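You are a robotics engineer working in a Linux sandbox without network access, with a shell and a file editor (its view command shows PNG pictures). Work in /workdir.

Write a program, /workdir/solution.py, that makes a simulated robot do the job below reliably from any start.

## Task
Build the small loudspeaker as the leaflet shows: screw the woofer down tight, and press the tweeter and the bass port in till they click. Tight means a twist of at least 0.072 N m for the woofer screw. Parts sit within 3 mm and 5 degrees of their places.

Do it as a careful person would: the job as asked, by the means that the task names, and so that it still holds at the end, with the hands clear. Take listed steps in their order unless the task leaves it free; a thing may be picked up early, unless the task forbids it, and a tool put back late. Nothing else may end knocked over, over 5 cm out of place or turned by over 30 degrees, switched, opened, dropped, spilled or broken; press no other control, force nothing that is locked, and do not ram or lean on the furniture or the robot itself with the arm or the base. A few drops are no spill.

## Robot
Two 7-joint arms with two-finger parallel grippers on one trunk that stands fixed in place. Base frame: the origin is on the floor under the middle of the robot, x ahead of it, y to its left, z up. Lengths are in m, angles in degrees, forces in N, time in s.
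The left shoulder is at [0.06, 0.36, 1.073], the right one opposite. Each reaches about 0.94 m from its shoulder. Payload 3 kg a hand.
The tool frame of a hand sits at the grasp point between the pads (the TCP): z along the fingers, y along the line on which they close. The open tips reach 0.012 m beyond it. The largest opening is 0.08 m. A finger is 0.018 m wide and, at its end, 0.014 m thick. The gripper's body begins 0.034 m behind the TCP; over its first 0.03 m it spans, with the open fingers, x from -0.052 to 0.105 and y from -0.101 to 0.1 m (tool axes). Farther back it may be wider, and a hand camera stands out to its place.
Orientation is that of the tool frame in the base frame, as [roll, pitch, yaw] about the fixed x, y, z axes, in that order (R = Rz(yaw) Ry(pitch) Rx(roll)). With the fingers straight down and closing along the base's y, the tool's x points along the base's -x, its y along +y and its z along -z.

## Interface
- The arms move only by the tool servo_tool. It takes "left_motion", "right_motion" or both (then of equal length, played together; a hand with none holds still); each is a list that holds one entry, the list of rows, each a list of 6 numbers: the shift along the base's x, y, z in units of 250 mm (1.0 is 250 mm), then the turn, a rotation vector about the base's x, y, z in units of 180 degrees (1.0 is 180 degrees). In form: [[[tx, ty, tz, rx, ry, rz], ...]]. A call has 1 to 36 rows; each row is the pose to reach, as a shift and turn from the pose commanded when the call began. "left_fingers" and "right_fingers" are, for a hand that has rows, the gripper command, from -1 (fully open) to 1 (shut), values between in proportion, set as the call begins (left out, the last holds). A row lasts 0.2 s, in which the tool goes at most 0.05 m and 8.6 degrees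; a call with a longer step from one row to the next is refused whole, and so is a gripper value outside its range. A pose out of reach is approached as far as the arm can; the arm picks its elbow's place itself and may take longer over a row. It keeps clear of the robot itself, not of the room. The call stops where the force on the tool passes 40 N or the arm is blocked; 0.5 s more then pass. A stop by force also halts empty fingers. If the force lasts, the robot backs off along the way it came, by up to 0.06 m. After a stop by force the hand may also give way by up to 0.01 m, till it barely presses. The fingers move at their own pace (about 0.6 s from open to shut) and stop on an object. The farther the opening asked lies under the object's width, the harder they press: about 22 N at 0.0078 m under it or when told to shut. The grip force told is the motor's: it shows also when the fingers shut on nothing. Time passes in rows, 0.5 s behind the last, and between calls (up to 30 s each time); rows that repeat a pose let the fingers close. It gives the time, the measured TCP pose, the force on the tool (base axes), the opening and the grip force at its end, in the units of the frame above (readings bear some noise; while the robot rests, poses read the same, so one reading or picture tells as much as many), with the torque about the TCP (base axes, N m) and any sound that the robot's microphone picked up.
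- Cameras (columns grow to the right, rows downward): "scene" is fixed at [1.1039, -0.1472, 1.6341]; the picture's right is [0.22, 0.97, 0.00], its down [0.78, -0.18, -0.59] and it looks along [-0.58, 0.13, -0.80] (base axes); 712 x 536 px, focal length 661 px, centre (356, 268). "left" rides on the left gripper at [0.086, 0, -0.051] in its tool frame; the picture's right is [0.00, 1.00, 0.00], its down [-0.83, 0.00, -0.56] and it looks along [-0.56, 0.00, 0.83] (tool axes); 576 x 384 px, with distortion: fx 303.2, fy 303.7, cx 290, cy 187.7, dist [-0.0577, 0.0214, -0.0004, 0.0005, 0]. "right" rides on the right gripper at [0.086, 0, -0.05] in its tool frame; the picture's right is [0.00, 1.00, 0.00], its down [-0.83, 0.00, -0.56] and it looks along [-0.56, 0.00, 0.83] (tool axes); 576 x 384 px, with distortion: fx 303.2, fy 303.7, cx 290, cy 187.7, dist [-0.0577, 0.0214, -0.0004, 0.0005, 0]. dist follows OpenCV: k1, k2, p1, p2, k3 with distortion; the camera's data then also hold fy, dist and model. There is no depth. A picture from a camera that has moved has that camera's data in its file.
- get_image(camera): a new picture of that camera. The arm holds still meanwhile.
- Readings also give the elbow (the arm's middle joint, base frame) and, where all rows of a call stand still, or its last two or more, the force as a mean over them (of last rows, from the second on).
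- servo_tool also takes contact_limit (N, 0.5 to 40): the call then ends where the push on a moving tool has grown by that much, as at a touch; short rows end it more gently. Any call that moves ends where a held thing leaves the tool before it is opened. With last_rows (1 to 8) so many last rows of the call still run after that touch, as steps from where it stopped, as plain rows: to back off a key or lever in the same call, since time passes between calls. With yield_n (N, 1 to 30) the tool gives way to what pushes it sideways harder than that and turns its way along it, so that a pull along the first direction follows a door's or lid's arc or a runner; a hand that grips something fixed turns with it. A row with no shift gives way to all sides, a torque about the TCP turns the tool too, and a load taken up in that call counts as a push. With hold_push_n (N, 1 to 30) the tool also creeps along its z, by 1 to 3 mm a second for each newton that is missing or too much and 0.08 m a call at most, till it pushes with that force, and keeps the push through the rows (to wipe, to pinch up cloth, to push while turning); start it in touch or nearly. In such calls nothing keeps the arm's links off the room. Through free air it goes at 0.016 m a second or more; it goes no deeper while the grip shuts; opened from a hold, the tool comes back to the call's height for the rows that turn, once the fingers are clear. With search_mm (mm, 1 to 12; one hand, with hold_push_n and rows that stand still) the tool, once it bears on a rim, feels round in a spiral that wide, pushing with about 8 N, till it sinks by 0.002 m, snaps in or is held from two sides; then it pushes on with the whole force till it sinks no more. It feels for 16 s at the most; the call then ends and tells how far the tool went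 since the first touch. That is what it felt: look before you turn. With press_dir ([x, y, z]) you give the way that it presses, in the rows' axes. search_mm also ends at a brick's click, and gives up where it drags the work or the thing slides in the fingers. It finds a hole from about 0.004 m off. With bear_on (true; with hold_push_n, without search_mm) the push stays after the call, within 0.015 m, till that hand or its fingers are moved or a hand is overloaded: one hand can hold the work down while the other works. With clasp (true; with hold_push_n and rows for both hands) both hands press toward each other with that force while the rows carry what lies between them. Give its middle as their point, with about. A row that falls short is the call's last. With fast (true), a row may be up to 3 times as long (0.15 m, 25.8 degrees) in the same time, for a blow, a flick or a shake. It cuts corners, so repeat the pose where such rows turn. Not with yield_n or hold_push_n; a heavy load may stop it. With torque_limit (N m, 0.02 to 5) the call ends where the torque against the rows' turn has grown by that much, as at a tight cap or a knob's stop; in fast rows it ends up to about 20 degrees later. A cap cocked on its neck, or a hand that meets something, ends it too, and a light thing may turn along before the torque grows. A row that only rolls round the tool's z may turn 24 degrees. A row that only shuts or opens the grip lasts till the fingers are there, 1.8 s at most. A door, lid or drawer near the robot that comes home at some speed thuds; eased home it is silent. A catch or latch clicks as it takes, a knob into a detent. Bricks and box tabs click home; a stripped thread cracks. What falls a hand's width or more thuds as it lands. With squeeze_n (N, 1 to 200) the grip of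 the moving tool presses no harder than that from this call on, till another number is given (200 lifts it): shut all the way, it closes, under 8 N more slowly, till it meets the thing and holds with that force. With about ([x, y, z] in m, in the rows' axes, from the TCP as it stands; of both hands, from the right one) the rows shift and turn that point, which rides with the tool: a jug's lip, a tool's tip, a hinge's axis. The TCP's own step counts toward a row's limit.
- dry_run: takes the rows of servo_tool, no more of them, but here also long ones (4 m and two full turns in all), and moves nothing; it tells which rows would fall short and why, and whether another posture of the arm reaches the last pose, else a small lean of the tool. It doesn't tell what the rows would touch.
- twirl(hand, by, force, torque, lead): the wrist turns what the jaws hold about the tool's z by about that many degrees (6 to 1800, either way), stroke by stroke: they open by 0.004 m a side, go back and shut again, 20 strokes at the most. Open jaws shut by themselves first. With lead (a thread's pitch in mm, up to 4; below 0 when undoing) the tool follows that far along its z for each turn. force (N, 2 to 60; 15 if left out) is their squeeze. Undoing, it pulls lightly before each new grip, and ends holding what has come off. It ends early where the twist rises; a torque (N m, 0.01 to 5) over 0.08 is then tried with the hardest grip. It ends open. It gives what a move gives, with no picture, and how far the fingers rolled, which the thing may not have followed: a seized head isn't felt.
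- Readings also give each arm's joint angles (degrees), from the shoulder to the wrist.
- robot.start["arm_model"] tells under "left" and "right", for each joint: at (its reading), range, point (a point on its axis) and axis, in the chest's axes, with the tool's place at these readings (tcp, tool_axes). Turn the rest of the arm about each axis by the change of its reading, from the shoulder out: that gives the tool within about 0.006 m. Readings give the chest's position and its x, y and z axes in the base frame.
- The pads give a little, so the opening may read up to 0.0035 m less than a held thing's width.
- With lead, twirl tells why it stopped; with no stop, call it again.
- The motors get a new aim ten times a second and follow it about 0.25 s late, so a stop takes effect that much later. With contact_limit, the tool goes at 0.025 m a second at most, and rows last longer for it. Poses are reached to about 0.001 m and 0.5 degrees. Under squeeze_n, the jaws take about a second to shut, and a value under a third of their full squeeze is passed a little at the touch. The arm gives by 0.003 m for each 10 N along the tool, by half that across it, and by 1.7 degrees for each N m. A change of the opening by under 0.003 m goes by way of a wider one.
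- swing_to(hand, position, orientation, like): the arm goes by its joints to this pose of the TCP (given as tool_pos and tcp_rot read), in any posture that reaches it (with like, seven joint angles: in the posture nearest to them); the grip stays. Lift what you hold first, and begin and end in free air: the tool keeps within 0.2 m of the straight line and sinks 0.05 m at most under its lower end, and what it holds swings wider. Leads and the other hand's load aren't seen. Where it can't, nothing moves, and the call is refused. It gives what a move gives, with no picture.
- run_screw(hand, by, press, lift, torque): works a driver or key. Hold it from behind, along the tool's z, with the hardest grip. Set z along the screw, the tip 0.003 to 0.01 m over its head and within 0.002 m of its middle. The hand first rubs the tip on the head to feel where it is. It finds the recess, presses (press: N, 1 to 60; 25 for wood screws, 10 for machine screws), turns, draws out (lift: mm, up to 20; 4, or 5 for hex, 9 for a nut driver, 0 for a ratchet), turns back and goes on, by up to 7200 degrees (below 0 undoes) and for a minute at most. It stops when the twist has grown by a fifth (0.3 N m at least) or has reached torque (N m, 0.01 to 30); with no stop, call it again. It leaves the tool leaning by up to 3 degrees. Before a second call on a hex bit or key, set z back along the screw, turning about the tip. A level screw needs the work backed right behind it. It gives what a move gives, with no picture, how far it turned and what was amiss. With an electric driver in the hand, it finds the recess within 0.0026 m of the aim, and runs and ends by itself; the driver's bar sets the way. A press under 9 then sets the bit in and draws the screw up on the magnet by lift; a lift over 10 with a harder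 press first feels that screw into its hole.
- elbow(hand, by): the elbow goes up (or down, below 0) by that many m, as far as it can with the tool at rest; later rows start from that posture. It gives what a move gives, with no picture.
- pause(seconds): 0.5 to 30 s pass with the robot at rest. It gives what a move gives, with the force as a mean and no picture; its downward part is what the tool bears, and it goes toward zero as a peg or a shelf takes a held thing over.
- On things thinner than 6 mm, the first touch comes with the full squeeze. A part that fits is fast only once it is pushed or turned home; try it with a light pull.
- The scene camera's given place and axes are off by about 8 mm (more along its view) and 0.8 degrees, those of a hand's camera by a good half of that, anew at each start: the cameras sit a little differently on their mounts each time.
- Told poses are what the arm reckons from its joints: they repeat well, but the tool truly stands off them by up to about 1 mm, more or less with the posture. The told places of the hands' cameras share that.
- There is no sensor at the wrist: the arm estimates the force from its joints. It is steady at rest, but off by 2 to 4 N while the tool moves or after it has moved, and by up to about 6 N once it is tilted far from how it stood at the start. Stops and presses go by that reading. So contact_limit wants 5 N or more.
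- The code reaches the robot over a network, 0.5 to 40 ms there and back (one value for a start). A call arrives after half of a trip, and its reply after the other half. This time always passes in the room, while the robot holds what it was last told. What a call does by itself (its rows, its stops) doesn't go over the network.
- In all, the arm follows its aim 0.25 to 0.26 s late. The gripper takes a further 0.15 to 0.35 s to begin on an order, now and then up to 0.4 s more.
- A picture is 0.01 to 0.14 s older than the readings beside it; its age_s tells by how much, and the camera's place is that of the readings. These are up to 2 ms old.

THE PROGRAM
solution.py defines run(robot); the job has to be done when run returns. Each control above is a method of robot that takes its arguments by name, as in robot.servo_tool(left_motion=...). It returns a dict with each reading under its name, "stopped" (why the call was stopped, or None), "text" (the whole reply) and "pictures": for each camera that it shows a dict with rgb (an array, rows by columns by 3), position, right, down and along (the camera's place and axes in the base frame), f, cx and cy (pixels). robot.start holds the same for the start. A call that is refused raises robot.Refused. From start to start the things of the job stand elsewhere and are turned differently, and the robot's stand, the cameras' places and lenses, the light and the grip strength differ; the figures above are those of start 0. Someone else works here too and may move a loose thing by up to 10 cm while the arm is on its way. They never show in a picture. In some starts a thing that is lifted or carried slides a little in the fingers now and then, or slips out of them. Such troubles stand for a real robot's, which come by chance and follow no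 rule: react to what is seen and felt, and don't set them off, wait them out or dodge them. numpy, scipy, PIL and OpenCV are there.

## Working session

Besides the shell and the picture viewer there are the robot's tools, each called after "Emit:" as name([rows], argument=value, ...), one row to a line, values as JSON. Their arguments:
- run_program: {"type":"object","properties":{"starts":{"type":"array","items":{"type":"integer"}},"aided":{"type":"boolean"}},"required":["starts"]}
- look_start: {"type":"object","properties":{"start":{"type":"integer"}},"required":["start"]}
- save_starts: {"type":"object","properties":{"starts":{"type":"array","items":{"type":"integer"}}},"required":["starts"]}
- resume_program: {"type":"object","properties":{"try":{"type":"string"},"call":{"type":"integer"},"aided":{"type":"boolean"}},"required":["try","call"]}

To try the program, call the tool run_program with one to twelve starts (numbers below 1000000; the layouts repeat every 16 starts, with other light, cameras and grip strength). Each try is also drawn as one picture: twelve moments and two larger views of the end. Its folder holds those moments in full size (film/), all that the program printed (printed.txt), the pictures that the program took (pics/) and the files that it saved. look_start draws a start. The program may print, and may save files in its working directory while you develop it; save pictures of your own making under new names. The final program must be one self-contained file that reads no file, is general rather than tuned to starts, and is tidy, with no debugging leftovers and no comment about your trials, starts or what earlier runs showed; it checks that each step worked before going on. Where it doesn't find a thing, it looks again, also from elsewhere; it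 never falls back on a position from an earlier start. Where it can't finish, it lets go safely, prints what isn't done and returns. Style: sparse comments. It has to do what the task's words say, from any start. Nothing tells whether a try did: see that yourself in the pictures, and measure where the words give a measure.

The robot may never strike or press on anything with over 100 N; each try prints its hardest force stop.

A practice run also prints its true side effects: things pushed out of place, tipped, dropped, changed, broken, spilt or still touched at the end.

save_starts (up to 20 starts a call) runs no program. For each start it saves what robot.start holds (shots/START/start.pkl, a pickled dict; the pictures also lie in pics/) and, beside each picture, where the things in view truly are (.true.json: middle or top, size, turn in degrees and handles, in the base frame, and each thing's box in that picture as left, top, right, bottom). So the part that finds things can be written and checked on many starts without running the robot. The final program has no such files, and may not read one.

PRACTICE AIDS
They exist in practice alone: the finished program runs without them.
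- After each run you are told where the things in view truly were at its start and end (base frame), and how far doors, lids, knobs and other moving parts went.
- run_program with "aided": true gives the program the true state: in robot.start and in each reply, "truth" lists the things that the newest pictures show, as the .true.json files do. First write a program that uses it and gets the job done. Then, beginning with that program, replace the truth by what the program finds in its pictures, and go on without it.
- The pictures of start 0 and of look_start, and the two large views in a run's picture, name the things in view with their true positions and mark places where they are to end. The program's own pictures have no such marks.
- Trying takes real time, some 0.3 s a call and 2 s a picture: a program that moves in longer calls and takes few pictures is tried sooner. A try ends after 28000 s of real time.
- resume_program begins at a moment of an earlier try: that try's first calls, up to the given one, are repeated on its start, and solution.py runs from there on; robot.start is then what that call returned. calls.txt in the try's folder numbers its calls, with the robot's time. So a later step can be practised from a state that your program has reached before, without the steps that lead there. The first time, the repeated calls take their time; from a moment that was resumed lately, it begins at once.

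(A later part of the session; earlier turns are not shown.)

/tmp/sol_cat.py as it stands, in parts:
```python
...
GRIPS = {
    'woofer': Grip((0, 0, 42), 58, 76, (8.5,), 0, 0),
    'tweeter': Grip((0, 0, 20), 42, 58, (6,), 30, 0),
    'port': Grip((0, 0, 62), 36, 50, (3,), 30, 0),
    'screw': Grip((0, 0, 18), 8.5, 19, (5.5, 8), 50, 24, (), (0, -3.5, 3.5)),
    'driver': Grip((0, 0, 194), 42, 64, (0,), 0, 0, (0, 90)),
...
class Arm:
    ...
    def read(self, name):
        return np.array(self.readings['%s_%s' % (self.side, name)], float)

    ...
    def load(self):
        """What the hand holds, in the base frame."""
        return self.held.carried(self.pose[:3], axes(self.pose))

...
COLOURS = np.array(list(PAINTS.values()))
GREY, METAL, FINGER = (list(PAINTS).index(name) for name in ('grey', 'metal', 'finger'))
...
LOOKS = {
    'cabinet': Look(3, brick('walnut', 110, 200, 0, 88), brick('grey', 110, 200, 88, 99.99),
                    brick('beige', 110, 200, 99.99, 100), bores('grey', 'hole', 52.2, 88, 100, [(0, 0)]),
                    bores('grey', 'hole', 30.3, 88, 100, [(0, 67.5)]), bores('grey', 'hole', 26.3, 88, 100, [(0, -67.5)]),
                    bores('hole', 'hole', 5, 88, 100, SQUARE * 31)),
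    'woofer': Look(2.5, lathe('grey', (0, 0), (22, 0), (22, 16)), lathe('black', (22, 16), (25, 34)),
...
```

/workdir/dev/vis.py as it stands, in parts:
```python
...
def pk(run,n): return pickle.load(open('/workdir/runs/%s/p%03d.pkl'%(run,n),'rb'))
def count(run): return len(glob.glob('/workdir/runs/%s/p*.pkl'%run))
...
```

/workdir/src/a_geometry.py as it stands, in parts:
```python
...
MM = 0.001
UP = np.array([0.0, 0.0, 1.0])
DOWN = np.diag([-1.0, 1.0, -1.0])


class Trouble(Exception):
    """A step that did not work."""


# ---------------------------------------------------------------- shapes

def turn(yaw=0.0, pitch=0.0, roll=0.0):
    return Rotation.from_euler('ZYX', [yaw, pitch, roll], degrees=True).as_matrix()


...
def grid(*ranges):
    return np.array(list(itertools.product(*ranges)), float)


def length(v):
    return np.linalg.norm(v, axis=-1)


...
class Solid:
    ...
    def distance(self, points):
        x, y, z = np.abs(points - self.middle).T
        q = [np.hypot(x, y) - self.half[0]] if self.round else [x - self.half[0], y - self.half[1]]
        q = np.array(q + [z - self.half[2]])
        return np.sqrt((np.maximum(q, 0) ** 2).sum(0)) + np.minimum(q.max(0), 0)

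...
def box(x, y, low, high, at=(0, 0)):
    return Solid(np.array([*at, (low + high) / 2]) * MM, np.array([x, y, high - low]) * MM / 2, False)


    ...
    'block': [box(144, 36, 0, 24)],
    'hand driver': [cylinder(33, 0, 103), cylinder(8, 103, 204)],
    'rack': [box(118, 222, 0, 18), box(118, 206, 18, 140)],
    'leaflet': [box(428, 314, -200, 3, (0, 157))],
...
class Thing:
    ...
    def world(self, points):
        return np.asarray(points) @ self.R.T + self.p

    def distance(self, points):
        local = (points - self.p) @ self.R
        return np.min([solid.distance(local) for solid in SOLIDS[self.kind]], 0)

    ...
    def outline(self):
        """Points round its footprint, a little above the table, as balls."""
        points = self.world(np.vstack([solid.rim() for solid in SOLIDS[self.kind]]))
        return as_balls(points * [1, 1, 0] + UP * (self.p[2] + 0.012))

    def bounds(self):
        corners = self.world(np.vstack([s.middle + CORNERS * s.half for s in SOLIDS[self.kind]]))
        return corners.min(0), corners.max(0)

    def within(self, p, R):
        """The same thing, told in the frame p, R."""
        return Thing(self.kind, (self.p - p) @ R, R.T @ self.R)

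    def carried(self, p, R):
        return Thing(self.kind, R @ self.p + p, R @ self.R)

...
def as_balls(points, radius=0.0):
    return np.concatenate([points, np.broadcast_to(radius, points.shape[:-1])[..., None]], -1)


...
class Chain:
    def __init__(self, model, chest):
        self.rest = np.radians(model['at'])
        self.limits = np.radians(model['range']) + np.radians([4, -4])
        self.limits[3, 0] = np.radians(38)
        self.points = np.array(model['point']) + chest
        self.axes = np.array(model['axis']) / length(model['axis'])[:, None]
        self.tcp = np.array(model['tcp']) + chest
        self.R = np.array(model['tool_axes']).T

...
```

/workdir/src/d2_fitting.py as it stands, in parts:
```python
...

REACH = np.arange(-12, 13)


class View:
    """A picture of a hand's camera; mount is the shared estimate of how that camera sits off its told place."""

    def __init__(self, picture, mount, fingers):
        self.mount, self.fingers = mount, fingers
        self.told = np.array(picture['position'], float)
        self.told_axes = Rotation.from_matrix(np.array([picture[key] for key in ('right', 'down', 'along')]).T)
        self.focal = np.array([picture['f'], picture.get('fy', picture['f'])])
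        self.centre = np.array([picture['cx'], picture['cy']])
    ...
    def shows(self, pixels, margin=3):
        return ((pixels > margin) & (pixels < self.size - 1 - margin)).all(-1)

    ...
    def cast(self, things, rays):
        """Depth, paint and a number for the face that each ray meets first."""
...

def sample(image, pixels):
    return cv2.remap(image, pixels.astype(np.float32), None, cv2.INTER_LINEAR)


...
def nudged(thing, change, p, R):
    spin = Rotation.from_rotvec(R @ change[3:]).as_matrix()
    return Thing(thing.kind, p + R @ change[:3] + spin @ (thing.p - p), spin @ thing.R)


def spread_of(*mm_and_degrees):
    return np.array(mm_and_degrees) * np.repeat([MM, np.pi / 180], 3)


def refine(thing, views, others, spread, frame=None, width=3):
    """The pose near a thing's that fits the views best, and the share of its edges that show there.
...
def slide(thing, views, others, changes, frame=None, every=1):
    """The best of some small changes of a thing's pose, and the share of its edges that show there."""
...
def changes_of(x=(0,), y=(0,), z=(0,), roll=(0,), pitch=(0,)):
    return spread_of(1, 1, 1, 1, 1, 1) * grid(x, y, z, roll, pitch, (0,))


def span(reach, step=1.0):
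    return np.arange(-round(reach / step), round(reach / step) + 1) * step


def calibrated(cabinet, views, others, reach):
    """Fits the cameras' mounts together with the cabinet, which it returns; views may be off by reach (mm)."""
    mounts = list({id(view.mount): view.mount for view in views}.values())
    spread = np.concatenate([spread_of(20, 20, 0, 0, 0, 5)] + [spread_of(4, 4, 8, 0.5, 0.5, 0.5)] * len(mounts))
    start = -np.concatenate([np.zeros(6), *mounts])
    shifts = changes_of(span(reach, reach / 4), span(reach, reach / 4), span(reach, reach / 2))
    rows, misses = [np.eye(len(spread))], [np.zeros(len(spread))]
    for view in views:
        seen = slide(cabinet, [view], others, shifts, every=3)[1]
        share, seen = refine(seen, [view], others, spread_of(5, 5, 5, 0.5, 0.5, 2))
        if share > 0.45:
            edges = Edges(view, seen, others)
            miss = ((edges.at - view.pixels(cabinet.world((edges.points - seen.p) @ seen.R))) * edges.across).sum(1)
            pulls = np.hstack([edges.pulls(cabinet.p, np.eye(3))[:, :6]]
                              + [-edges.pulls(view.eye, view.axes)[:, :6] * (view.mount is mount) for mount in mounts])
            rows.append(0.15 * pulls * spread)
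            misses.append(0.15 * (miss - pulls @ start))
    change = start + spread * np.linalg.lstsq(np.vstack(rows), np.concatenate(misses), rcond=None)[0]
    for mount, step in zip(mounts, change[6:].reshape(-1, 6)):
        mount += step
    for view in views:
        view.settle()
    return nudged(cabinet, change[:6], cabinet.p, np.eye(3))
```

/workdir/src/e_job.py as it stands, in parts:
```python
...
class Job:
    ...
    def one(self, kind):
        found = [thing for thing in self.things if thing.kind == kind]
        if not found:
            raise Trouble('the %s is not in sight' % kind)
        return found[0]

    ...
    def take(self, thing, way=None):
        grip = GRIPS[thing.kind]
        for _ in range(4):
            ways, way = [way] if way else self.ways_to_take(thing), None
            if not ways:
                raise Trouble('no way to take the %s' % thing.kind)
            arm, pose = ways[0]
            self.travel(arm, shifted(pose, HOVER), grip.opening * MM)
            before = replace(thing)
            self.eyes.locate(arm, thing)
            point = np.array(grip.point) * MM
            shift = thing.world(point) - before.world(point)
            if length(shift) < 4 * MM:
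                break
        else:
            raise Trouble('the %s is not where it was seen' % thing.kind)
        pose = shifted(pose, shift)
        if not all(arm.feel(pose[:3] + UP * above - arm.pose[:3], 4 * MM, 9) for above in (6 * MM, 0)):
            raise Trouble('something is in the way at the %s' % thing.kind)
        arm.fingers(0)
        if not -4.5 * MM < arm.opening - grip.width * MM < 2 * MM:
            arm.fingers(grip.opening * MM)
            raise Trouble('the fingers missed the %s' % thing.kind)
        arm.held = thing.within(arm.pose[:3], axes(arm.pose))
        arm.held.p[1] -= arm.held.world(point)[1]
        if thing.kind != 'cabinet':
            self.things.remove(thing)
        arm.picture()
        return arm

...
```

View /tmp/o.png

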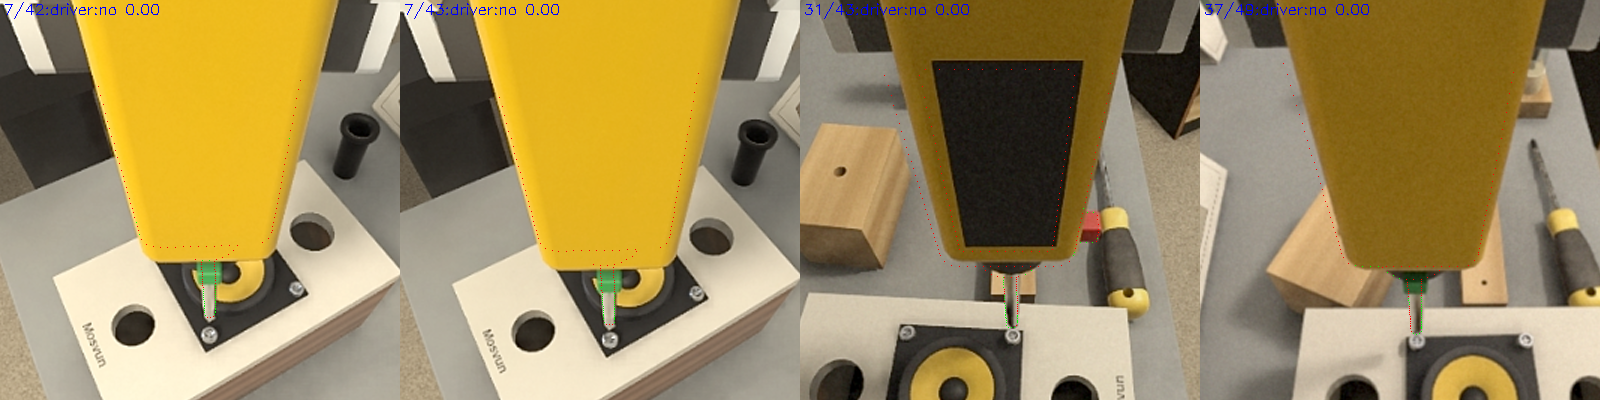

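```bash
cd /workdir && cat runs/035_start30/printed.txt | cut -c1-260; grep "drive<" runs/035_start30/log.txt | sed -n 1,22p | cut -c1-250; ls runs/035_start30 | grep -v pkl; tail -5 runs/035_start30/calls.txt | cut -c1-200
```

```text
   drive 0 8.8 [((2.6),0,0.1,8),((5.8),0,0.41,51),((5.9),1,-0.02,-9),((5.9),0,0.2,-9),((6.4),1,0.05,-22)]
   drive 3 10.2 [((2.2),0,0.12,-48),((5.7),0,0.35,-105),((5.2),1,-0.05,-150),((6.2),0,0.25,-150),((6.4),1,0.22,172),((6.4),0,0.16,172),((7.0),1,0.09,141)]
!! CHANGED driver [ 5.240e-01 -2.000e-04  8.552e-01] -> [0.521 0.    0.858] tilt 0 t 316.5
   drive 1 7.8 [((0.6),0,0.07,-91),((3.0),0,0.04,-116),((6.0),1,0.11,22),((6.2),0,0.07,22),((6.8),1,0.04,14),((6.9),0,0.01,14),((6.3),1,0.04,11)]
   drive 2 8.7 [((0.4),0,0.0,-52),((2.5),0,-0.01,53),((5.3),1,0.16,55),((6.0),0,0.31,55),((5.6),1,-0.09,47)]
149 t236.7 l move<go<travel<drive<drive_screws [0.72, 0.1157, 1.0552] [179.9, -0.1, 176.1] w0.0418 F[-0.3, 0.5, -6.3] q[17, 29, 4, 80, -2, 71, 18] 
150 t239.9 l move<go<travel<drive<drive_screws [0.5273, -0.0622, 1.0501] [-179.9, 0.1, -180.0] w0.0418 F[-2.5, -0.9, -2.4] q[32, 15, 12, 102, -3, 63, 44] 
151 pic 39 left locate<locate_held<aim<drive<drive_screws
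152 t240.9 l sink<drive<drive_screws [0.5257, -0.0625, 1.0459] [-180.0, 0.0, -180.0] w0.0418 F[0.1, -0.2, -3.9] q[32, 15, 12, 102, -3, 63, 44] 
153 t241.6 l sink<drive<drive_screws [0.5257, -0.0626, 1.0414] [-180.0, 0.0, -180.0] w0.0418 F[-0.7, 0.5, -3.4] q[32, 16, 12, 103, -4, 62, 44] 
154 t242.3 l sink<drive<drive_screws [0.5259, -0.0627, 1.0384] [-180.0, 0.0, -180.0] w0.0418 F[-1.4, 0.4, -4.0] q[32, 16, 12, 103, -4, 62, 45] 
155 t244.5 l feel<drive<drive_screws [0.5263, -0.0625, 1.0338] [-180.0, 0.1, -180.0] w0.0418 F[-0.1, -1.6, -1.1] q[32, 16, 12, 103, -4, 61, 45] ['stopped in row 7 (left hand): the force on the tool changed by as much as was asked; the commanded pose 
156 t245.7 l feel<drive<drive_screws [0.526, -0.0624, 1.0337] [-180.0, 0.2, -180.0] w0.0418 F[0.2, -1.1, 2.5] q[32, 16, 12, 103, -4, 61, 45] 
157 t252.2 l drive<drive_screws [0.5266, -0.0627, 1.0311] [-180.0, 0.2, -179.9] w0.0418 F[0.7, 0.0, 4.6] q[32, 16, 12, 104, -4, 61, 45] 
158 t258.8 l drive<drive_screws [0.5264, -0.0622, 1.0279] [180.0, 0.2, -179.7] w0.0418 F[-0.5, -0.7, 3.3] q[32, 16, 12, 104, -4, 60, 45] 
159 t260.2 l drive<drive_screws [0.5253, -0.062, 1.0278] [180.0, 0.2, -179.4] w0.0418 F[-1.3, -1.1, -1.5] q[32, 16, 12, 104, -4, 60, 45] ['stopped in row 5 (left hand): the force on the tool changed by as much as was asked; the commanded pose now li'
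160 t266.8 l drive<drive_screws [0.5255, -0.0622, 1.0278] [-179.9, 0.2, -179.4] w0.0418 F[-1.4, -0.7, 3.6] q[32, 16, 12, 104, -4, 60, 45] 
161 t268.9 l drive<drive_screws [0.5256, -0.0624, 1.0273] [-179.9, 0.2, -179.3] w0.0421 F[0.3, -0.8, -5.8] q[32, 16, 12, 104, -4, 60, 45] ['stopped in row 8 (left hand): the force on the tool changed by as much as was asked; the commanded pose now li
162 t269.9 l rise<drive<drive_screws [0.5256, -0.0623, 1.0562] [180.0, 0.2, -179.4] w0.0421 F[-0.4, 0.4, -3.2] q[32, 15, 12, 102, -3, 64, 45] 
163 t271.2 l move<go<travel<drive<drive_screws [0.5834, 0.0028, 1.0494] [-179.8, 0.1, -179.9] w0.0421 F[-1.5, -0.7, -4.9] q[26, 16, 9, 101, -3, 63, 36] 
164 pic 40 left locate<locate_held<aim<drive<drive_screws
165 t272.2 l sink<drive<drive_screws [0.5838, 0.0042, 1.0465] [-179.9, 0.1, -179.9] w0.0421 F[-1.1, -0.1, -2.6] q[26, 16, 9, 101, -3, 63, 36] 
166 t273.2 l sink<drive<drive_screws [0.5822, 0.0038, 1.0415] [-179.9, 0.1, -179.9] w0.0421 F[-2.5, 0.2, -3.5] q[26, 16, 9, 102, -3, 62, 36] 
167 t273.9 l sink<drive<drive_screws [0.5843, 0.0044, 1.0378] [-179.9, 0.1, -179.9] w0.0421 F[-2.4, -1.3, -2.5] q[26, 16, 9, 102, -3, 62, 36] 
168 t276.2 l feel<drive<drive_screws [0.5836, 0.0042, 1.033] [-179.8, 0.0, -179.9] w0.0421 F[-1.1, -0.6, -2.6] q[26, 16, 9, 102, -3, 61, 36] ['stopped in row 7 (left hand): the force on the tool changed by as much as was asked; the commanded pose now
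169 t277.3 l feel<drive<drive_screws [0.5836, 0.004, 1.0329] [-179.9, 0.0, -179.9] w0.0421 F[-1.1, 0.0, 2.4] q[26, 17, 9, 102, -3, 61, 36] 
170 t283.9 l drive<drive_screws [0.5837, 0.0038, 1.0307] [-179.9, 0.0, -179.9] w0.0421 F[-0.9, 0.0, 2.7] q[26, 17, 9, 102, -3, 61, 36] 
calls.txt
film
film.png
log.txt
pics
printed.txt
solution.py
265 483.1 s servo_tool
266 484.2 s servo_tool
267 485.4 s servo_tool
268 485.4 s get_image
269 489.0 s servo_tool
```

```bash
cd /workdir/dev && python - <<'EOF'
from vis import *
d=pk('035_start30',53)
for t in d['last']['truth']: print({k:v for k,v in t.items() if k!='box'})
print(d['last']['text'][:900])
EOF
grep -n "shaft" /workdir/start0/pics/*.true.json | head -3 | cut -c1-200; ls /workdir/runs/ | head -30 | tr '\n' ' '; grep -l -i "torque\|twist" /workdir/runs/*/printed.txt
```

```text
{'name': 'loudspeaker cabinet', 'centre': [0.556, -0.029, 0.78], 'size': [0.11, 0.2, 0.1], 'yaw': 4.0, 'tilt': 0, 'foot_top_z': [0.73, 0.83]}
{'name': 'woofer', 'centre': [0.556, -0.029, 0.819], 'size': [0.074, 0.074, 0.046], 'yaw': 4.0, 'tilt': 0, 'foot_top_z': [0.796, 0.842]}
{'name': 'woofer screw', 'centre': [0.585, 0.004, 0.827], 'size': [0.009, 0.009, 0.02], 'yaw': 144.0, 'tilt': 0, 'foot_top_z': [0.817, 0.837]}
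{'name': 'woofer screw', 'centre': [0.523, 0.0, 0.827], 'size': [0.009, 0.009, 0.02], 'yaw': 11.0, 'tilt': 0, 'foot_top_z': [0.817, 0.837]}
{'name': 'woofer screw', 'centre': [0.527, -0.062, 0.827], 'size': [0.009, 0.009, 0.02], 'yaw': -23.0, 'tilt': 0, 'foot_top_z': [0.817, 0.837]}
{'name': 'woofer screw', 'centre': [0.589, -0.058, 0.827], 'size': [0.009, 0.009, 0.02], 'yaw': 47.0, 'tilt': 0, 'foot_top_z': [0.817, 0.837]}
{'name': 'tweeter', 'centre': [0.552, 0.038, 0.827], 'size': [0.042, 0.042, 0.025], 'yaw': 108.0, 'tilt': 0, 'foot_top_z': [0.814, 0.839]}
{'name': 'bass port', 'centre': [0.56, -0.096, 0.803], 'size': [0.036, 0.036, 0.065], 'yaw': -108.0, 'tilt': 0, 'foot_top_z': [0.77, 0.835]}
{'name': 'woofer screw block', 'centre': [0.715, -0.027, 0.742], 'size': [0.144, 0.036, 0.024], 'yaw': 0.0, 'tilt': 0, 'foot_top_z': [0.73, 0.754]}
{'name': 'cross screwdriver', 'centre': [0.753, -0.081, 0.745], 'size': [0.204, 0.034, 0.031], 'yaw': 2.0, 'tilt': 0, 'foot_top_z': [0.73, 0.761], 'handles': [[0.697, -0.082, 0.745]]}
{'name': 'way bar (green end pushed in: it drives in; red: o', 'centre': [0.721, 0.11, 0.838], 'moves': 'slides', 'axis': [-0.07, -1.0, 0.0], 'now': 0.005, 'shut_open': [-0.005, 0.005]}
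{'name': 'electric cross screwdriver', 'centre': [0.722, 0.115, 0.889], 'size': [0.042, 0.042, 0.134], 'yaw': -4.0, 'tilt': 1, 'foot_top_z': [0.822, 0.956]}
{'name': 'yellow screwdriver block', 'centre': [0.72, 0.116, 0.765], 'size': [0.105, 0.07, 0.07], 'yaw': -4.0, 'tilt': 0, 'foot_top_z': [0.73, 0.8]}
{'name': 'driver valve', 'centre': [0.899, -0.092, 0.786], 'size': [0.03, 0.03, 0.09], 'yaw': -115.0, 'tilt': 0, 'foot_top_z': [0.741, 0.831]}
{'name': 'power valve', 'centre': [0.899, -0.012, 0.804], 'size': [0.046, 0.046, 0.127], 'yaw': -130.0, 'tilt': 0, 'foot_top_z': [0.741, 0.868]}
{'name': 'power valve', 'centre': [0.899, 0.068, 0.804], 'size': [0.046, 0.046, 0.127], 'yaw': -75.0, 'tilt': 0, 'foot_top_z': [0.741, 0.868]}
taken
002_start1 003_start0 004_start0 005_start0 006_start0 007_start0 008_start0 009_start0 010_start1 011_start1 012_start1 013_start1 014_start1 015_start1 016_start1 017_start1 018_start1 019_start0 020_start2 021_start1 022_start1 023_start1 024_start3 025_start1 026_start1 027_start0 028_start0 029_start0 030_start1 030_start2 /workdir/runs/003_start0/printed.txtgrep: /workdir/start0/pics/*.true.json: No such file or directory
```

```bash
cd /workdir && grep -ho "heard[^']*" runs/*/log.txt runs/*/printed.txt 2>/dev/null | sort | uniq -c | sort -rn | head; grep -i "twist\|torque" runs/003_start0/printed.txt | head -5 | cut -c1-300; for r in 012 013 014 015 016 017 018; do echo "== $r"; head -c 700 runs/${r}_start1/printed.txt; done
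```

```text
     32 heard: snap
      2 heard: thud
left_ft_torque: [0.14, 0.21, 0.1]
right_ft_torque: [-0.27, 0.17, 0.11]
dict_keys(['stopped', 'text', 't', 'left_tool_pos', 'left_tcp_rot', 'left_wrist_force', 'left_ft_torque', 'left_grip_width', 'left_grasp_force', 'left_joint angles', 'left_elbow', 'right_tool_pos', 'right_tcp_rot', 'right_wrist_force', 'right_ft_torque', 'right_grip_width', 'right_grasp_force', 'rig
== 012
      screw [0.733, -0.027, 0.756] -67.0 0  
      shaft [0.733, -0.028, 0.822] None None [0.733, -0.028, 0.773] -0.0
 t 50.1 pos [0.7333, -0.028, 0.9664] rot [-179.6, 0.0, 159.8] F [0.0, 0.3, -1.6] T [0.03, -0.08, 0.22] w 0.0418 33.5 q [23.7, 51.6, 11.3, 55.9, -8.8, 73.2, 13.1]
   >> ['turned: 0.0', 'stopped: the bit has found no recess']
picked t 144.3 pos [0.7345, -0.0265, 0.9576] rot [-179.6, 0.0, 93.8] F [0.8, 1.3, -2.7] T [-0.08, 0.23, 0.18] w 0.0418 33.3 q [19.1, 53.4, 19.7, 55.5, -16.1, 73.6, -50.4]
      screw [0.733, -0.027, 0.756] -151.0 8  
      shaft [0.734, -0.026, 0.813] None None [0.734, -0.026, 0.764] -425.0
      screw [0.733, -0.027, 0.756] -151.0 8  
      shaft [0.734, == 013
      screw [0.587, -0.044, 0.847] -67.0 1  
 t 30.3 pos [0.5871, -0.043, 0.8637] rot [179.7, 0.2, -90.3] F [-1.1, 1.4, 1.9] T [-0.34, -0.21, -0.11] w 0.0078 34.2 q [6.7, 30.4, 25.3, 112.3, -18.5, 41.5, -46.7]
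   >> ["stopped in row 8 (right hand): the force on the tool changed by as much as was asked; the commanded pose now lies on the row's line, as far along as the tool got"]
 t 32.5 pos [0.5863, -0.0426, 0.854] rot [-179.9, -0.1, -90.2] F [-2.8, 0.8, 1.2] T [-0.25, -0.29, 0.02] w 0.0078 34.1 q [7.5, 31.3, 24.5, 112.5, -19.7, 40.3, -45.8]
      screw [0.586, -0.043, 0.837] -67.0 1  
      screw [0.586, -0.043, 0.832] -67.0 0  
      screw [0.586, -0.043, 0.832] -67.0 0  
      shaft [0.58== 014
 t 50.8 pos [0.5862, -0.0435, 1.04] rot [179.8, 0.1, 160.0] F [0.5, 0.9, -0.6] T [0.03, 0.06, 0.25] w 0.0418 33.6 q [24.0, 22.2, 15.9, 93.8, -6.8, 64.9, 21.6]
      screw [0.586, -0.043, 0.832] -70.0 0  
      shaft [0.587, -0.042, 0.895] None None [0.587, -0.042, 0.846] -0.0
 t 52.9 pos [0.5854, -0.0444, 1.0335] rot [179.9, 0.0, 159.9] F [0.3, -0.3, -0.6] T [-0.19, 0.17, 0.06] w 0.0418 33.4 q [24.0, 22.5, 15.9, 94.4, -6.8, 64.0, 21.6]
   >> ["stopped in row 7 (left hand): the force on the tool changed by as much as was asked; the commanded pose now lies on the row's line, as far along as the tool got"]
      screw [0.586, -0.043, 0.832] -70.0 0  
      shaft [0.586, -0.043, 0.889] None None== 015
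0 t 57.2 [0.5859, -0.0443, 1.0299] [-180.0, -0.1, 160.0] F [-2.0, 1.9, 19.1] T [0.15, 0.5, 0.22] []
      screw [0.586, -0.043, 0.828] -145.0 0  
      shaft [0.586, -0.043, 0.885] None None [0.586, -0.043, 0.836] -1518.5
1 t 58.4 [0.5864, -0.0442, 1.0272] [-180.0, 0.4, 160.6] F [0.8, 1.4, 18.2] T [0.14, 0.32, 0.64] []
      screw [0.586, -0.043, 0.827] -135.0 0  
      shaft [0.586, -0.043, 0.883] None None [0.586, -0.043, 0.834] -2290.6
2 t 59.7 [0.5867, -0.0451, 1.0271] [179.9, 0.8, 160.1] F [2.1, 0.9, -0.6] T [-0.23, -0.14, 0.21] ['stops so far: 1, the hardest at 40 N', 'stopped in row 3 (left hand): the force on the tool passed its limit a']
      screw [0.586, -0.043, 0.827] -158.0 0  == 016
 t 50.8 [0.5856, -0.0439, 1.0401] [179.8, 0.1, 160.0] F [0.7, 1.0, -0.5] T [0.08, 0.09, 0.27] []
Traceback (most recent call last):
  File "solution.py", line 60, in run
    o=b.upd(robot.run_screw(hand=h,by=3600,press=10)); brief(b,h,'driven'); b.pic('right','d_pick_s'); near(b.last,H)
            ~~~~~~~~~~~~~~~^^^^^^^^^^^^^^^^^^^^^^^^^
driven t 76.3 [0.5851, -0.0438, 1.0276] [179.8, 0.2, 160.7] F [1.4, 0.7, -2.6] T [0.02, 0.25, 0.16] ['stops so far: 1, the hardest at 40 N', 'stopped: the force on the tool passed its limit at 40 N (the readings are from after the stop); the commanded pose is now the meas', 'turned: 0.0']
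      screw [0.586, -0.043, 0.827] -160.0 0  
      shaft [0.586, -0.043, 0.885] None None [0.586, -0.043, 0.836] -2826.1
 t 77.7 [0.5851, -0.0439, 1.0472] [179.8, 0.1, 160.7] F [1.0, 0.6, -3.5] T [0.12, 0.12, 0.15] ['stops so far: 1, the hardest at 40 N']
      screw [0.586, -0.043, 0.827] -160.0 0  
      shaf== 018
 t 47.1 pos [0.7222, 0.1273, 0.9419] rot [-179.5, 0.1, 80.9] F [1.6, 0.8, 1.1] T [-0.03, 0.01, 0.07] w 0.0418 34.1 q [8.3, 35.4, 13.8, 87.8, -9.1, 58.4, -74.7]
      screw [0.586, -0.043, 0.832] -67.0 0  
      shaft [0.586, -0.043, 0.898] None None [0.587, -0.042, 0.849] -0.0
driven t 78.3 [0.5848, -0.0429, 1.0391] [179.8, 0.9, 120.0] F [1.7, 0.6, -4.5] T [-0.05, 0.23, 0.25] ['stops so far: 1, the hardest at 40 N', 'stopped: the force on the tool passed its limit at 40 N (the readings are from after the stop); the commanded pose is now the meas', 'turned: 0.0']
      screw [0.586, -0.043, 0.827] -169.0 0  
      shaft [0.586, -0.043, 0.883] None None [0.586, -0.043, 0.834] -2455.0
```

```bash
cd /workdir && awk '{t=substr($2,2)+0; if (t>110 && t<165) print}' runs/035_start37/log.txt | cut -c1-170 | grep -v "sink\|feel\|fingers"; cd dev; python - <<'EOF'
from vis import *
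for run in('035_start30','035_start27','034_start6'):
  for n in range(1,count(run)+1):
    d=pk(run,n)
    if d['tag']=='locate<press_home': print([(t['name'],t['centre'][2],t['tilt']) for t in d['last']['truth'] if t['name'] in('tweeter','bass port') and t['centre'][2]>.79])
m=pickle.load(open('/workdir/shots/0/start.pkl','rb'))['arm_model']['left']; print(m['range'])
EOF
```

```text
71 t114.0 l move<go<travel<set_screw<set_screws [0.5214, 0.1281, 0.8685] [-179.9, -25.2, -42.1] w0.0077 F[0.0, -0.7, 0.6] q[-15, 19, 31, 144, -52, -4, -158] 
79 t122.5 l rise<release<set_screw<set_screws [0.5227, 0.1276, 0.8766] [-179.8, -25.1, -42.1] w0.0187 F[-0.9, 1.1, -1.6] q[-21, 18, 36, 144, -50, -2, -159] 
81 t126.9 l move<go<travel<take<set_screw<set_screws [0.5223, 0.1276, 0.9798] [-179.8, -25.1, -42.1] w0.0187 F[0.1, 0.3, -0.3] q[-77, 20, 97, 146, -37, 16, -172] 
82 t132.6 l move<go<travel<take<set_screw<set_screws [0.6999, 0.1502, 0.9803] [163.8, 1.6, 117.5] w0.0187 F[0.2, 0.4, -1.2] q[-9, 25, 32, 106, -34, 45, -20] 
83 t136.9 l move<go<travel<take<set_screw<set_screws [0.7881, 0.1618, 0.786] [156.0, 14.7, -163.2] w0.0187 F[0.2, 0.5, 1.1] q[15, 64, 10, 61, -41, 66, 61] 
90 t146.4 l move<go<travel<set_screw<set_screws [0.7876, 0.162, 0.9951] [156.0, 14.6, -163.2] w0.0079 F[-0.6, 1.6, 0.3] q[14, 48, 13, 60, -38, 81, 52] 
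91 t149.9 l move<go<travel<set_screw<set_screws [0.5873, 0.1243, 0.8706] [155.9, 14.7, -126.3] w0.0079 F[0.6, 0.2, 1.0] q[17, 33, 14, 101, -25, 72, 100] 
98 t156.8 l rise<release<set_screw<set_screws [0.5859, 0.124, 0.8828] [156.1, 14.7, -126.2] w0.0189 F[0.4, 0.2, 0.5] q[17, 32, 14, 101, -24, 73, 100] 
100 t162.0 l move<go<park<travel<take<shift<make_room<set_screws [0.5002, 0.3105, 1.2905] [179.8, 0.3, 180.0] w0.0189 F[1.3, 0.4, -1.5] q[6, -19, 0, 107, 0, 92, 6] 
[('tweeter', 0.828, 0)]
[('tweeter', 0.827, 0), ('bass port', 0.804, 0)]
[('tweeter', 0.828, 0)]
[('tweeter', 0.827, 0), ('bass port', 0.804, 0)]
[('tweeter', 0.828, 0)]
[('tweeter', 0.827, 0), ('bass port', 0.804, 0)]
[[-164.0, 164.0], [-99.0, 99.0], [-164.0, 164.0], [6.0, 174.0], [-164.0, 164.0], [-33.0, 179.0], [-209.0, 119.0]]
```

```bash
cd /workdir && cp -r src src_old_aided && cat > src/d3_search.py <<'EOF'


# ---------------------------------------------------------------- searching the table

CELL = 2 * MM
FIELD = np.stack(np.meshgrid(np.arange(0.24, 1.06, CELL), np.arange(-0.3, 0.6, CELL), indexing='ij'), -1)
TONES = np.c_[np.log(COLOURS[:, 0] + 0.05), 2 * COLOURS[:, 1] / (COLOURS[:, 0] + 0.1)]


@dataclass
class Rest:
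    """A way to lie still: the height (mm) that shows best from above, the turn after which it looks the same,
    its tilt and its spin about its own axis."""
    height: float
    period: float = 360
    tilt: float = 0
    spin: float = 0


RESTS = {
    'cabinet': [Rest(100, 180)], 'leaflet': [Rest(0, 360, 60, 90)], 'stand': [Rest(70, 180)], 'rack': [Rest(27, 180)],
    'block': [Rest(24, 180), Rest(36, 180, 90, 90)], 'hand driver': [Rest(22, 360, 90)],
    'driver': [Rest(42, 360, 90, spin) for spin in (0, 180, -90)],
    'woofer': [Rest(38, 90), Rest(35, 360, 66), Rest(14, 90, 180)],
    'port': [Rest(60, 1), Rest(22, 360, 85), Rest(30, 1, 180)],
    'tweeter': [Rest(22, 1), Rest(24, 360, 68), Rest(14, 1, 180)],
    'screw': [Rest(18, 1), Rest(4, 360, 83), Rest(4, 1, 180)],
}


def overhead(views, masks, height):
    """The views' mean tones on a level plane, against the table's and without what the masks hide; and where seen."""
    points = np.dstack([FIELD, np.full(FIELD.shape[:2], height)])
    total, count = 0, 0
    for view, mask in zip(views, masks):
        pixels = view.pixels(points)
        free = sample(mask, pixels)[..., None] * view.shows(pixels)[..., None]
        total, count = total + free * sample(view.tones, pixels), count + free
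    tones = (total / count.clip(0.5))[count[..., 0] >= count.max() / 3]
    table = np.median(tones[tones[:, 1] <= np.percentile(tones[:, 1], 30)], 0)
    return np.float32((total - table * count) / (count + 0.3)), count[..., 0] > 0.5


def table_top(views, things):
    """Two opposite corners of the table, as far as it shows bare."""
    picture, seen = overhead(views, [view.mask(things) for view in views], TABLE)
    bright, warm, speck = np.moveaxis(picture, -1, 0)
    bare = seen & (np.abs(bright) < 0.3) & (np.abs(warm) < 0.04) & (speck < 0.003)
    points = FIELD[cv2.morphologyEx(np.uint8(bare), cv2.MORPH_OPEN, np.ones((7, 7))) > 0]
    if len(points) < 3000:
        raise Trouble('the table is not in sight')
    return np.percentile(points, [0.1, 99.9], axis=0)


def contrasts(tones):
    return np.tanh((tones - cv2.GaussianBlur(tones, (0, 0), 4)) * np.float32([5, 8]))


def from_above(thing, height):
    """Contrasts of a thing seen from above, round its centre, as far as they lie near a height."""
    look = LOOKS[thing.kind]
    steps = span(look.radius + 6 * CELL, CELL)
    eye = thing.world(look.centre) + UP * 5
    depths, faces = look.cast((eye - thing.p) @ thing.R, (grid(steps, steps, (-5,)) + 1e-7) @ thing.R)
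    hit = np.isfinite(depths).reshape(len(steps), -1)
    tones = (TONES[look.paints[faces]] - TONES[GREY]).reshape(*hit.shape, 2) * hit[..., None]
    sharp = np.abs(eye[2] - 5 * depths - height).reshape(hit.shape) < 0.04
    return contrasts(np.float32(tones)) * cv2.dilate(np.uint8(sharp), np.ones((11, 11)))[..., None]


def summits(score, count):
    tops = np.argwhere((score >= cv2.dilate(score, np.ones((13, 13)))) & (score > 0))
    return [tuple(top) for top in tops[np.argsort(-score[tuple(tops.T)])[:count]]]


def seeds(kind, rest, views, masks, level, region, count):
    """Poses in a region of the field where it looks most like a thing at rest on a level."""
    model = Thing(kind, np.zeros(3), turn(0, rest.tilt) @ turn(rest.spin))
    model.p[2] = level - model.world(LOOKS[kind].edges[:, :3])[:, 2].min() * (kind != 'leaflet')
    template = from_above(model, level + rest.height * MM)
    picture = overhead(views, masks, level + rest.height * MM)[0]
    size = len(template)
    yaws = np.arange(0, rest.period, min(15, 900 / size))
    if kind == 'screw':
        scores = (cv2.GaussianBlur(picture[..., 2], (0, 0), 1) - 1.5 * cv2.GaussianBlur(picture[..., 2], (0, 0), 9))[None]
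    else:
        picture = contrasts(picture[..., :2])
        turned = [cv2.warpAffine(template, cv2.getRotationMatrix2D((size // 2,) * 2, yaw, 1), (size, size)) for yaw in yaws]
        scores = np.array([sum(cv2.filter2D(picture[..., i], -1, each[..., i], borderType=cv2.BORDER_CONSTANT)
                               for i in (0, 1)) for each in turned])
    for top in summits(scores.max(0) * region, count):
        R = turn(yaws[scores[:, top[0], top[1]].argmax()])
        yield model.carried(np.r_[FIELD[top], 0] - R @ model.world(LOOKS[kind].centre) * [1, 1, 0], R)


def spun(thing, angle):
    return nudged(thing, spread_of(0, 0, 0, 0, 0, angle), thing.world(LOOKS[thing.kind].centre), np.eye(3))


def near(thing, views, others, reach, angles=(0,)):
    """The best fit within reach (mm) of a thing that rests, turned by one of the angles: (share, thing)."""
    steps = span(reach, max(1, reach / 10))
    every = 1 + len(LOOKS[thing.kind].edges) // 150
    thing = best(slide(spun(thing, angle), views, others, changes_of(steps, steps), every=every) for angle in angles)[1]
    fit = refine(thing, views, others, spread_of(3, 3, 0, 0, 0, 5))
    if thing.kind in GRIPS and thing.tilt > 20:
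        fit = best([fit, refine(fit[1], views, others, spread_of(3, 3, 3, 8, 8, 8), width=5)], 0.06)
    return fit


def search(kind, views, known, level, region, count=1):
    """The best fits of so many things of a kind, in whichever way they rest."""
    masks = [view.mask([thing for thing in known if thing.bounds()[1][2] > level + MM]) for view in views]
    radius = LOOKS[kind].radius
    fits = []
    for rest in RESTS[kind]:
        angles = (-3, 0, 3) if rest.period > 1 else (0,)
        if rest.tilt and rest.period > 1 and radius < 0.06:
            angles = range(0, 360, 15)
        reach = 40 if kind == 'leaflet' else 10 if rest.tilt else 6
        fits += [near(seed, views, known, reach, angles)
                 for seed in seeds(kind, rest, views, masks, level, region, 2 + 3 * count)]
        fits.sort(key=lambda fit: 0.05 * (fit[1].tilt > 20) - fit[0])
        centres = [thing.world(LOOKS[kind].centre) for _, thing in fits]
        fits = [fit for i, fit in enumerate(fits) if all(length(centres[i] - other) > radius for other in centres[:i])]
        if sum(share > SURE for share, _ in fits) >= count:
            break
    return fits[:count]
EOF
python - <<'EOF'
s=open('/workdir/src/d2_fitting.py').read()
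s=s.replace('''REACH = np.arange(-12, 13)
''','''REACH = np.arange(-12, 13)
SURE, LIKELY = 0.45, 0.28
''')
s=s.replace('''def calibrated(''','''def best(fits, margin=0.0):
    """The best of some (share, thing) pairs; the first has a lead."""
    fits = list(fits)
    return fits[np.argmax([share + margin * (i == 0) for i, (share, _) in enumerate(fits)])]


def track(thing, views, others, spread, changes, frame=None):
    """Fits a thing where it is expected, or after one of the changes if that is clearly better."""
    starts = thing, slide(thing, views, others, changes, frame, 1 + len(LOOKS[thing.kind].edges) // 300)[1]
    return best([refine(start, views, others, spread, frame) for start in starts], 0.06)


def calibrated(''')
open('/workdir/src/d2_fitting.py','w').write(s)
s=open('/workdir/src/a_geometry.py').read()
s=s.replace('''DOWN = np.diag([-1.0, 1.0, -1.0])
''','''DOWN = np.diag([-1.0, 1.0, -1.0])
TABLE = 0.73
''').replace('''    """A step that did not work."""
''','''    """A step that did not work."""


class NoWay(Trouble):
    """A move for which there is no room or reach."""
''')
s=s.replace("return as_balls(points * [1, 1, 0] + UP * (self.p[2] + 0.012))","return as_balls(points * [1, 1, 0] + UP * (TABLE + 0.012))")
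s=s.replace("        self.limits[3, 0] = np.radians(38)\n","        self.limits[[3, 5], 0] = np.radians([38, 9])\n")
s=s.replace("box(118, 222, 0, 18), box(118, 206, 18, 140)","box(118, 210, 0, 28), box(118, 206, 28, 140)")
open('/workdir/src/a_geometry.py','w').write(s)
EOF
cat > src/d4_bench.py <<'EOF'


# ---------------------------------------------------------------- the map of the table

@dataclass(frozen=True)
class Seat:
    """A part's place in the cabinet (mm): its foot when home, how much higher it first rests, and the hole's mouth."""
    kind: str
    foot: tuple
    proud: float
    mouth: float

    def at(self, height):
        return np.array([*self.foot[:2], height]) * MM


WOOFER = Seat('woofer', (0, 0, 66), 0, 100)
SCREWS = [Seat('screw', (x, y, 87), 5, 103) for x, y in ((-31, -31), (31, 31), (-31, 31), (31, -31))]
TWEETER = Seat('tweeter', (0, 67.5, 85), 1, 100)
PORT = Seat('port', (0, -67.5, 40), 1, 100)
SEATS = [WOOFER, *SCREWS, TWEETER, PORT]
HOLSTER = np.array([0, 0, 6]) * MM


class Bench:
    def __init__(self):
        self.things = []
        self.filled, self.fast = set(), set()
        self.table = Thing('table', np.array([1.02, 0, TABLE]))
        self.corners = None
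        self.doubts = []

    def all(self, kind):
        return [thing for thing in self.things if thing.kind == kind]

    def one(self, kind):
        if not self.all(kind):
            raise Trouble('the %s is not in sight' % kind)
        return self.all(kind)[0]

    def rider(self, seat):
        cabinet = self.one('cabinet')
        return Thing(seat.kind, cabinet.world(seat.at(seat.foot[2] + seat.proud * (seat not in self.fast))), cabinet.R)

    def obstacles(self, *without):
        """All but the table; the parts in the cabinet go with it."""
        seats = [seat for seat in SEATS if seat in self.filled and self.one('cabinet') not in without]
        return [thing for thing in self.things if thing not in without] + [
            self.rider(seat) for seat in seats if seat not in without]

    def others(self, *without):
        """What may hide a thing or show behind it."""
        seats = [seat for seat in SEATS if seat in self.filled and seat not in without]
        return [thing for thing in self.things if thing.kind in LOOKS and thing not in without] + [
            self.rider(seat) for seat in seats]

    def holstered(self):
        return any(driver.tilt < 20 for driver in self.all('driver'))

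    def room(self, points):
        """How far the points keep inside the part of the table that is in use."""
        outlines = np.vstack([thing.outline()[:, :2] for thing in self.things if thing.kind != 'wall'])
        hull = cv2.convexHull(np.float32(outlines))
        return min(min(cv2.pointPolygonTest(hull, tuple(point), True) for point in points[:, :2]) + 0.025,
                   (points[:, :2] - self.corners[0]).min(), (self.corners[1] - points[:, :2]).min())

    def find_cabinet(self, views):
        share, cabinet = best(search('cabinet', views, [], TABLE, 1) or [(0, None)])
        if share < LIKELY:
            raise Trouble('the cabinet is not in sight')
        ways = [refine(spun(cabinet, angle), views, [], spread_of(3, 3, 3, 0, 0, 2)) for angle in (0, 180)]
        if self.filled:
            ways = [(thing.R[:, 0] @ self.one('cabinet').R[:, 0], thing) for _, thing in ways]
        cabinet = best(ways)[1]
        return replace(cabinet, p=np.r_[cabinet.p[:2], TABLE])

    def map(self, views, held):
        """Finds everything anew; held lists the kinds that are in a hand."""
        before = self.things
        self.things, self.doubts = [self.find_cabinet(views)], []
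        self.add('leaflet', views, before)
        self.corners = table_top(views, self.others())
        for kind in ('stand', 'driver', 'rack', 'block', 'hand driver', 'woofer', 'port', 'tweeter', 'screw'):
            seats = [seat for seat in SEATS if seat.kind == kind]
            count = max(len(seats), 1) - held.count(kind)
            for seat in seats:
                count -= count > 0 and self.add_seated(seat, views)
            if kind == 'driver' and count:
                count -= self.add_holstered(views)
            if count > 0:
                self.add(kind, views, before, count)
        back = max([0.44] + [thing.bounds()[1][1] - 0.17 for thing in self.all('leaflet')])
        self.things.append(Thing('wall', np.array([0, back + 0.07, TABLE])))

    def add(self, kind, views, before, count=1):
        cabinet = self.one('cabinet')
        points = np.dstack([FIELD, np.full(FIELD.shape[:2], TABLE + 0.01)]).reshape(-1, 3)
        inside = (cabinet.distance(points) < 0).reshape(FIELD.shape[:2])
        region = ~inside
        if kind != 'leaflet':
            region &= ((FIELD > self.corners[0] - 0.005) & (FIELD < self.corners[1])).all(-1)
        if kind in GRIPS:
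            region &= length(FIELD - cabinet.p[:2]) < 0.4
        fits = search(kind, views, self.others(), TABLE, region, count)
        least = SURE if kind in ('woofer', 'port', 'tweeter') else LIKELY
        if kind in GRIPS and sum(share > least for share, _ in fits) < count:
            fits += search(kind, views, self.others(), TABLE + 0.1, inside, count)
        fits = sorted(fits, key=lambda fit: -fit[0])[:count]
        found = [thing for share, thing in fits if share > least]
        self.things += found or [thing for thing in before if thing.kind == kind and kind not in GRIPS]
        self.doubts += [thing for share, thing in fits if kind in GRIPS and (share < SURE - 0.05 or thing.tilt > 20)]

    def add_holstered(self, views):
        stand = self.one('stand')
        share, driver = near(Thing('driver', stand.world(HOLSTER), stand.R), views, self.others(), 3, range(0, 360, 15))
        if share > LIKELY:
            self.things.append(driver)
        return share > LIKELY

    def add_seated(self, seat, views):
        """Tells whether a part is at a seat; one that sits askew counts as loose."""
        if seat not in self.fast:
            self.filled.discard(seat)
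            if seat.kind == 'screw' and WOOFER not in self.filled:
                return False
            share, part, off = self.in_seat(seat, views)
            if share < (LIKELY + 0.05 if seat.kind == 'screw' else SURE):
                return False
            if off:
                self.things.append(part)
            else:
                self.filled.add(seat)
        return True

    def in_seat(self, seat, views):
        """How well a part shows at a seat, where it is, and whether that is off its place."""
        rider, others = self.rider(seat), self.others(seat)
        angles = (0, *span(42, 6)) if seat is WOOFER else (0,)
        start = best([slide(spun(rider, angle), views, others, changes_of(z=span(1)), every=2) for angle in angles], 0.05)[1]
        share, part = track(start, views, others, spread_of(0.7, 0.7, 1, 1, 1, 2), changes_of(z=range(-5, 10)))
        shift = (part.p - rider.p) / MM
        turned = seat is WOOFER and abs(part.within(rider.p, rider.R).yaw) > 2.5
        return share, part, length(shift[:2]) > 3 or shift[2] > 3 or turned

    def locate(self, view, thing):
        """Brings a thing's place up to date from one view."""
        share, seen = track(thing, [view], self.others(thing), spread_of(1.5, 1.5, 0, 0, 0, 2), changes_of(span(7), span(7)))
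        if share < (LIKELY if thing.kind == 'screw' else LIKELY + 0.07):
            raise Trouble('the %s is not where it was seen' % thing.kind)
        thing.p, thing.R = seen.p, seen.R
EOF
python - <<'EOF'
s=open('/workdir/src/d2_fitting.py').read()
print(s[s.index('class View'):s.index('def sample')])
EOF
```

```text
class View:
    """A picture of a hand's camera; mount is the shared estimate of how that camera sits off its told place."""

    def __init__(self, picture, mount, fingers):
        self.mount, self.fingers = mount, fingers
        self.told = np.array(picture['position'], float)
        self.told_axes = Rotation.from_matrix(np.array([picture[key] for key in ('right', 'down', 'along')]).T)
        self.focal = np.array([picture['f'], picture.get('fy', picture['f'])])
        self.centre = np.array([picture['cx'], picture['cy']])
        self.lens = picture.get('dist', np.zeros(5))
        self.rgb = cv2.GaussianBlur(picture['rgb'].astype(np.float32), (0, 0), 0.7)
        self.grey = self.rgb.mean(2)
        self.size = np.array(self.grey.shape[::-1])
        self.level = cv2.GaussianBlur(self.grey, (0, 0), 4) + 10
        self.slopes = np.dstack([cv2.Scharr(channel, -1, *way) / 32 for way in ((1, 0), (0, 1))
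                                 for channel in (self.grey, self.rgb[..., 0] - self.rgb[..., 2])])
        speck = cv2.cornerMinEigenVal(np.log(self.grey + 10), 5)
        self.tones = np.dstack([np.log(self.grey + 10), (self.rgb[..., 0] - self.rgb[..., 2]) / (self.grey + 20), np.sqrt(speck.clip(0))])
        self.settle()

    def settle(self):
        self.eye = self.told + self.told_axes.apply(self.mount[:3])
        self.axes = (self.told_axes * Rotation.from_rotvec(self.mount[3:])).as_matrix()

    def pixels(self, points):
        x, y, z = np.moveaxis((points - self.eye) @ self.axes, -1, 0)
        x, y = x / z.clip(MM), y / z.clip(MM)
        r = np.minimum(x * x + y * y, 4)
        k1, k2, p1, p2, k3 = self.lens
        scale = 1 + r * (k1 + r * (k2 + r * k3)) + 2 * p1 * y + 2 * p2 * x
        return np.stack([x * scale + p2 * r, y * scale + p1 * r], -1) * self.focal + self.centre

    def shows(self, pixels, margin=3):
        return ((pixels > margin) & (pixels < self.size - 1 - margin)).all(-1)

    def mask(self, things):
        """Nil where the things or the fingers show, one elsewhere."""
        mask = np.ones(self.grey.shape, np.float32)
        for thing in things + self.fingers:
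            for solid in SOLIDS[thing.kind]:
                points = thing.world(solid.surface())
                points = points[((points - self.eye) @ self.axes)[:, 2] > 0.25 * length(points - self.eye)]
                if len(points):
                    cv2.fillConvexPoly(mask, cv2.convexHull(np.int32(self.pixels(points).round())), 0)
        return cv2.erode(mask, np.ones((7, 7)))

    def cast(self, things, rays):
        """Depth, paint and a number for the face that each ray meets first."""
        depths, paints, faces = np.full(len(rays), np.inf), np.full(len(rays), GREY), np.full(len(rays), -1)
        for number, thing in enumerate(things + self.fingers):
            look = LOOKS[thing.kind]
            to = thing.world(look.centre) - self.eye
            near = np.flatnonzero(to @ to - (rays @ to) ** 2 < look.radius ** 2)
            if len(near):
                depth, face = look.cast((self.eye - thing.p) @ thing.R, rays[near] @ thing.R)
                first = depth < depths[near]
                near, face = near[first], face[first]
                depths[near], paints[near], faces[near] = depth[first], look.paints[face], face + 100 * number
        return depths, paints, faces
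```

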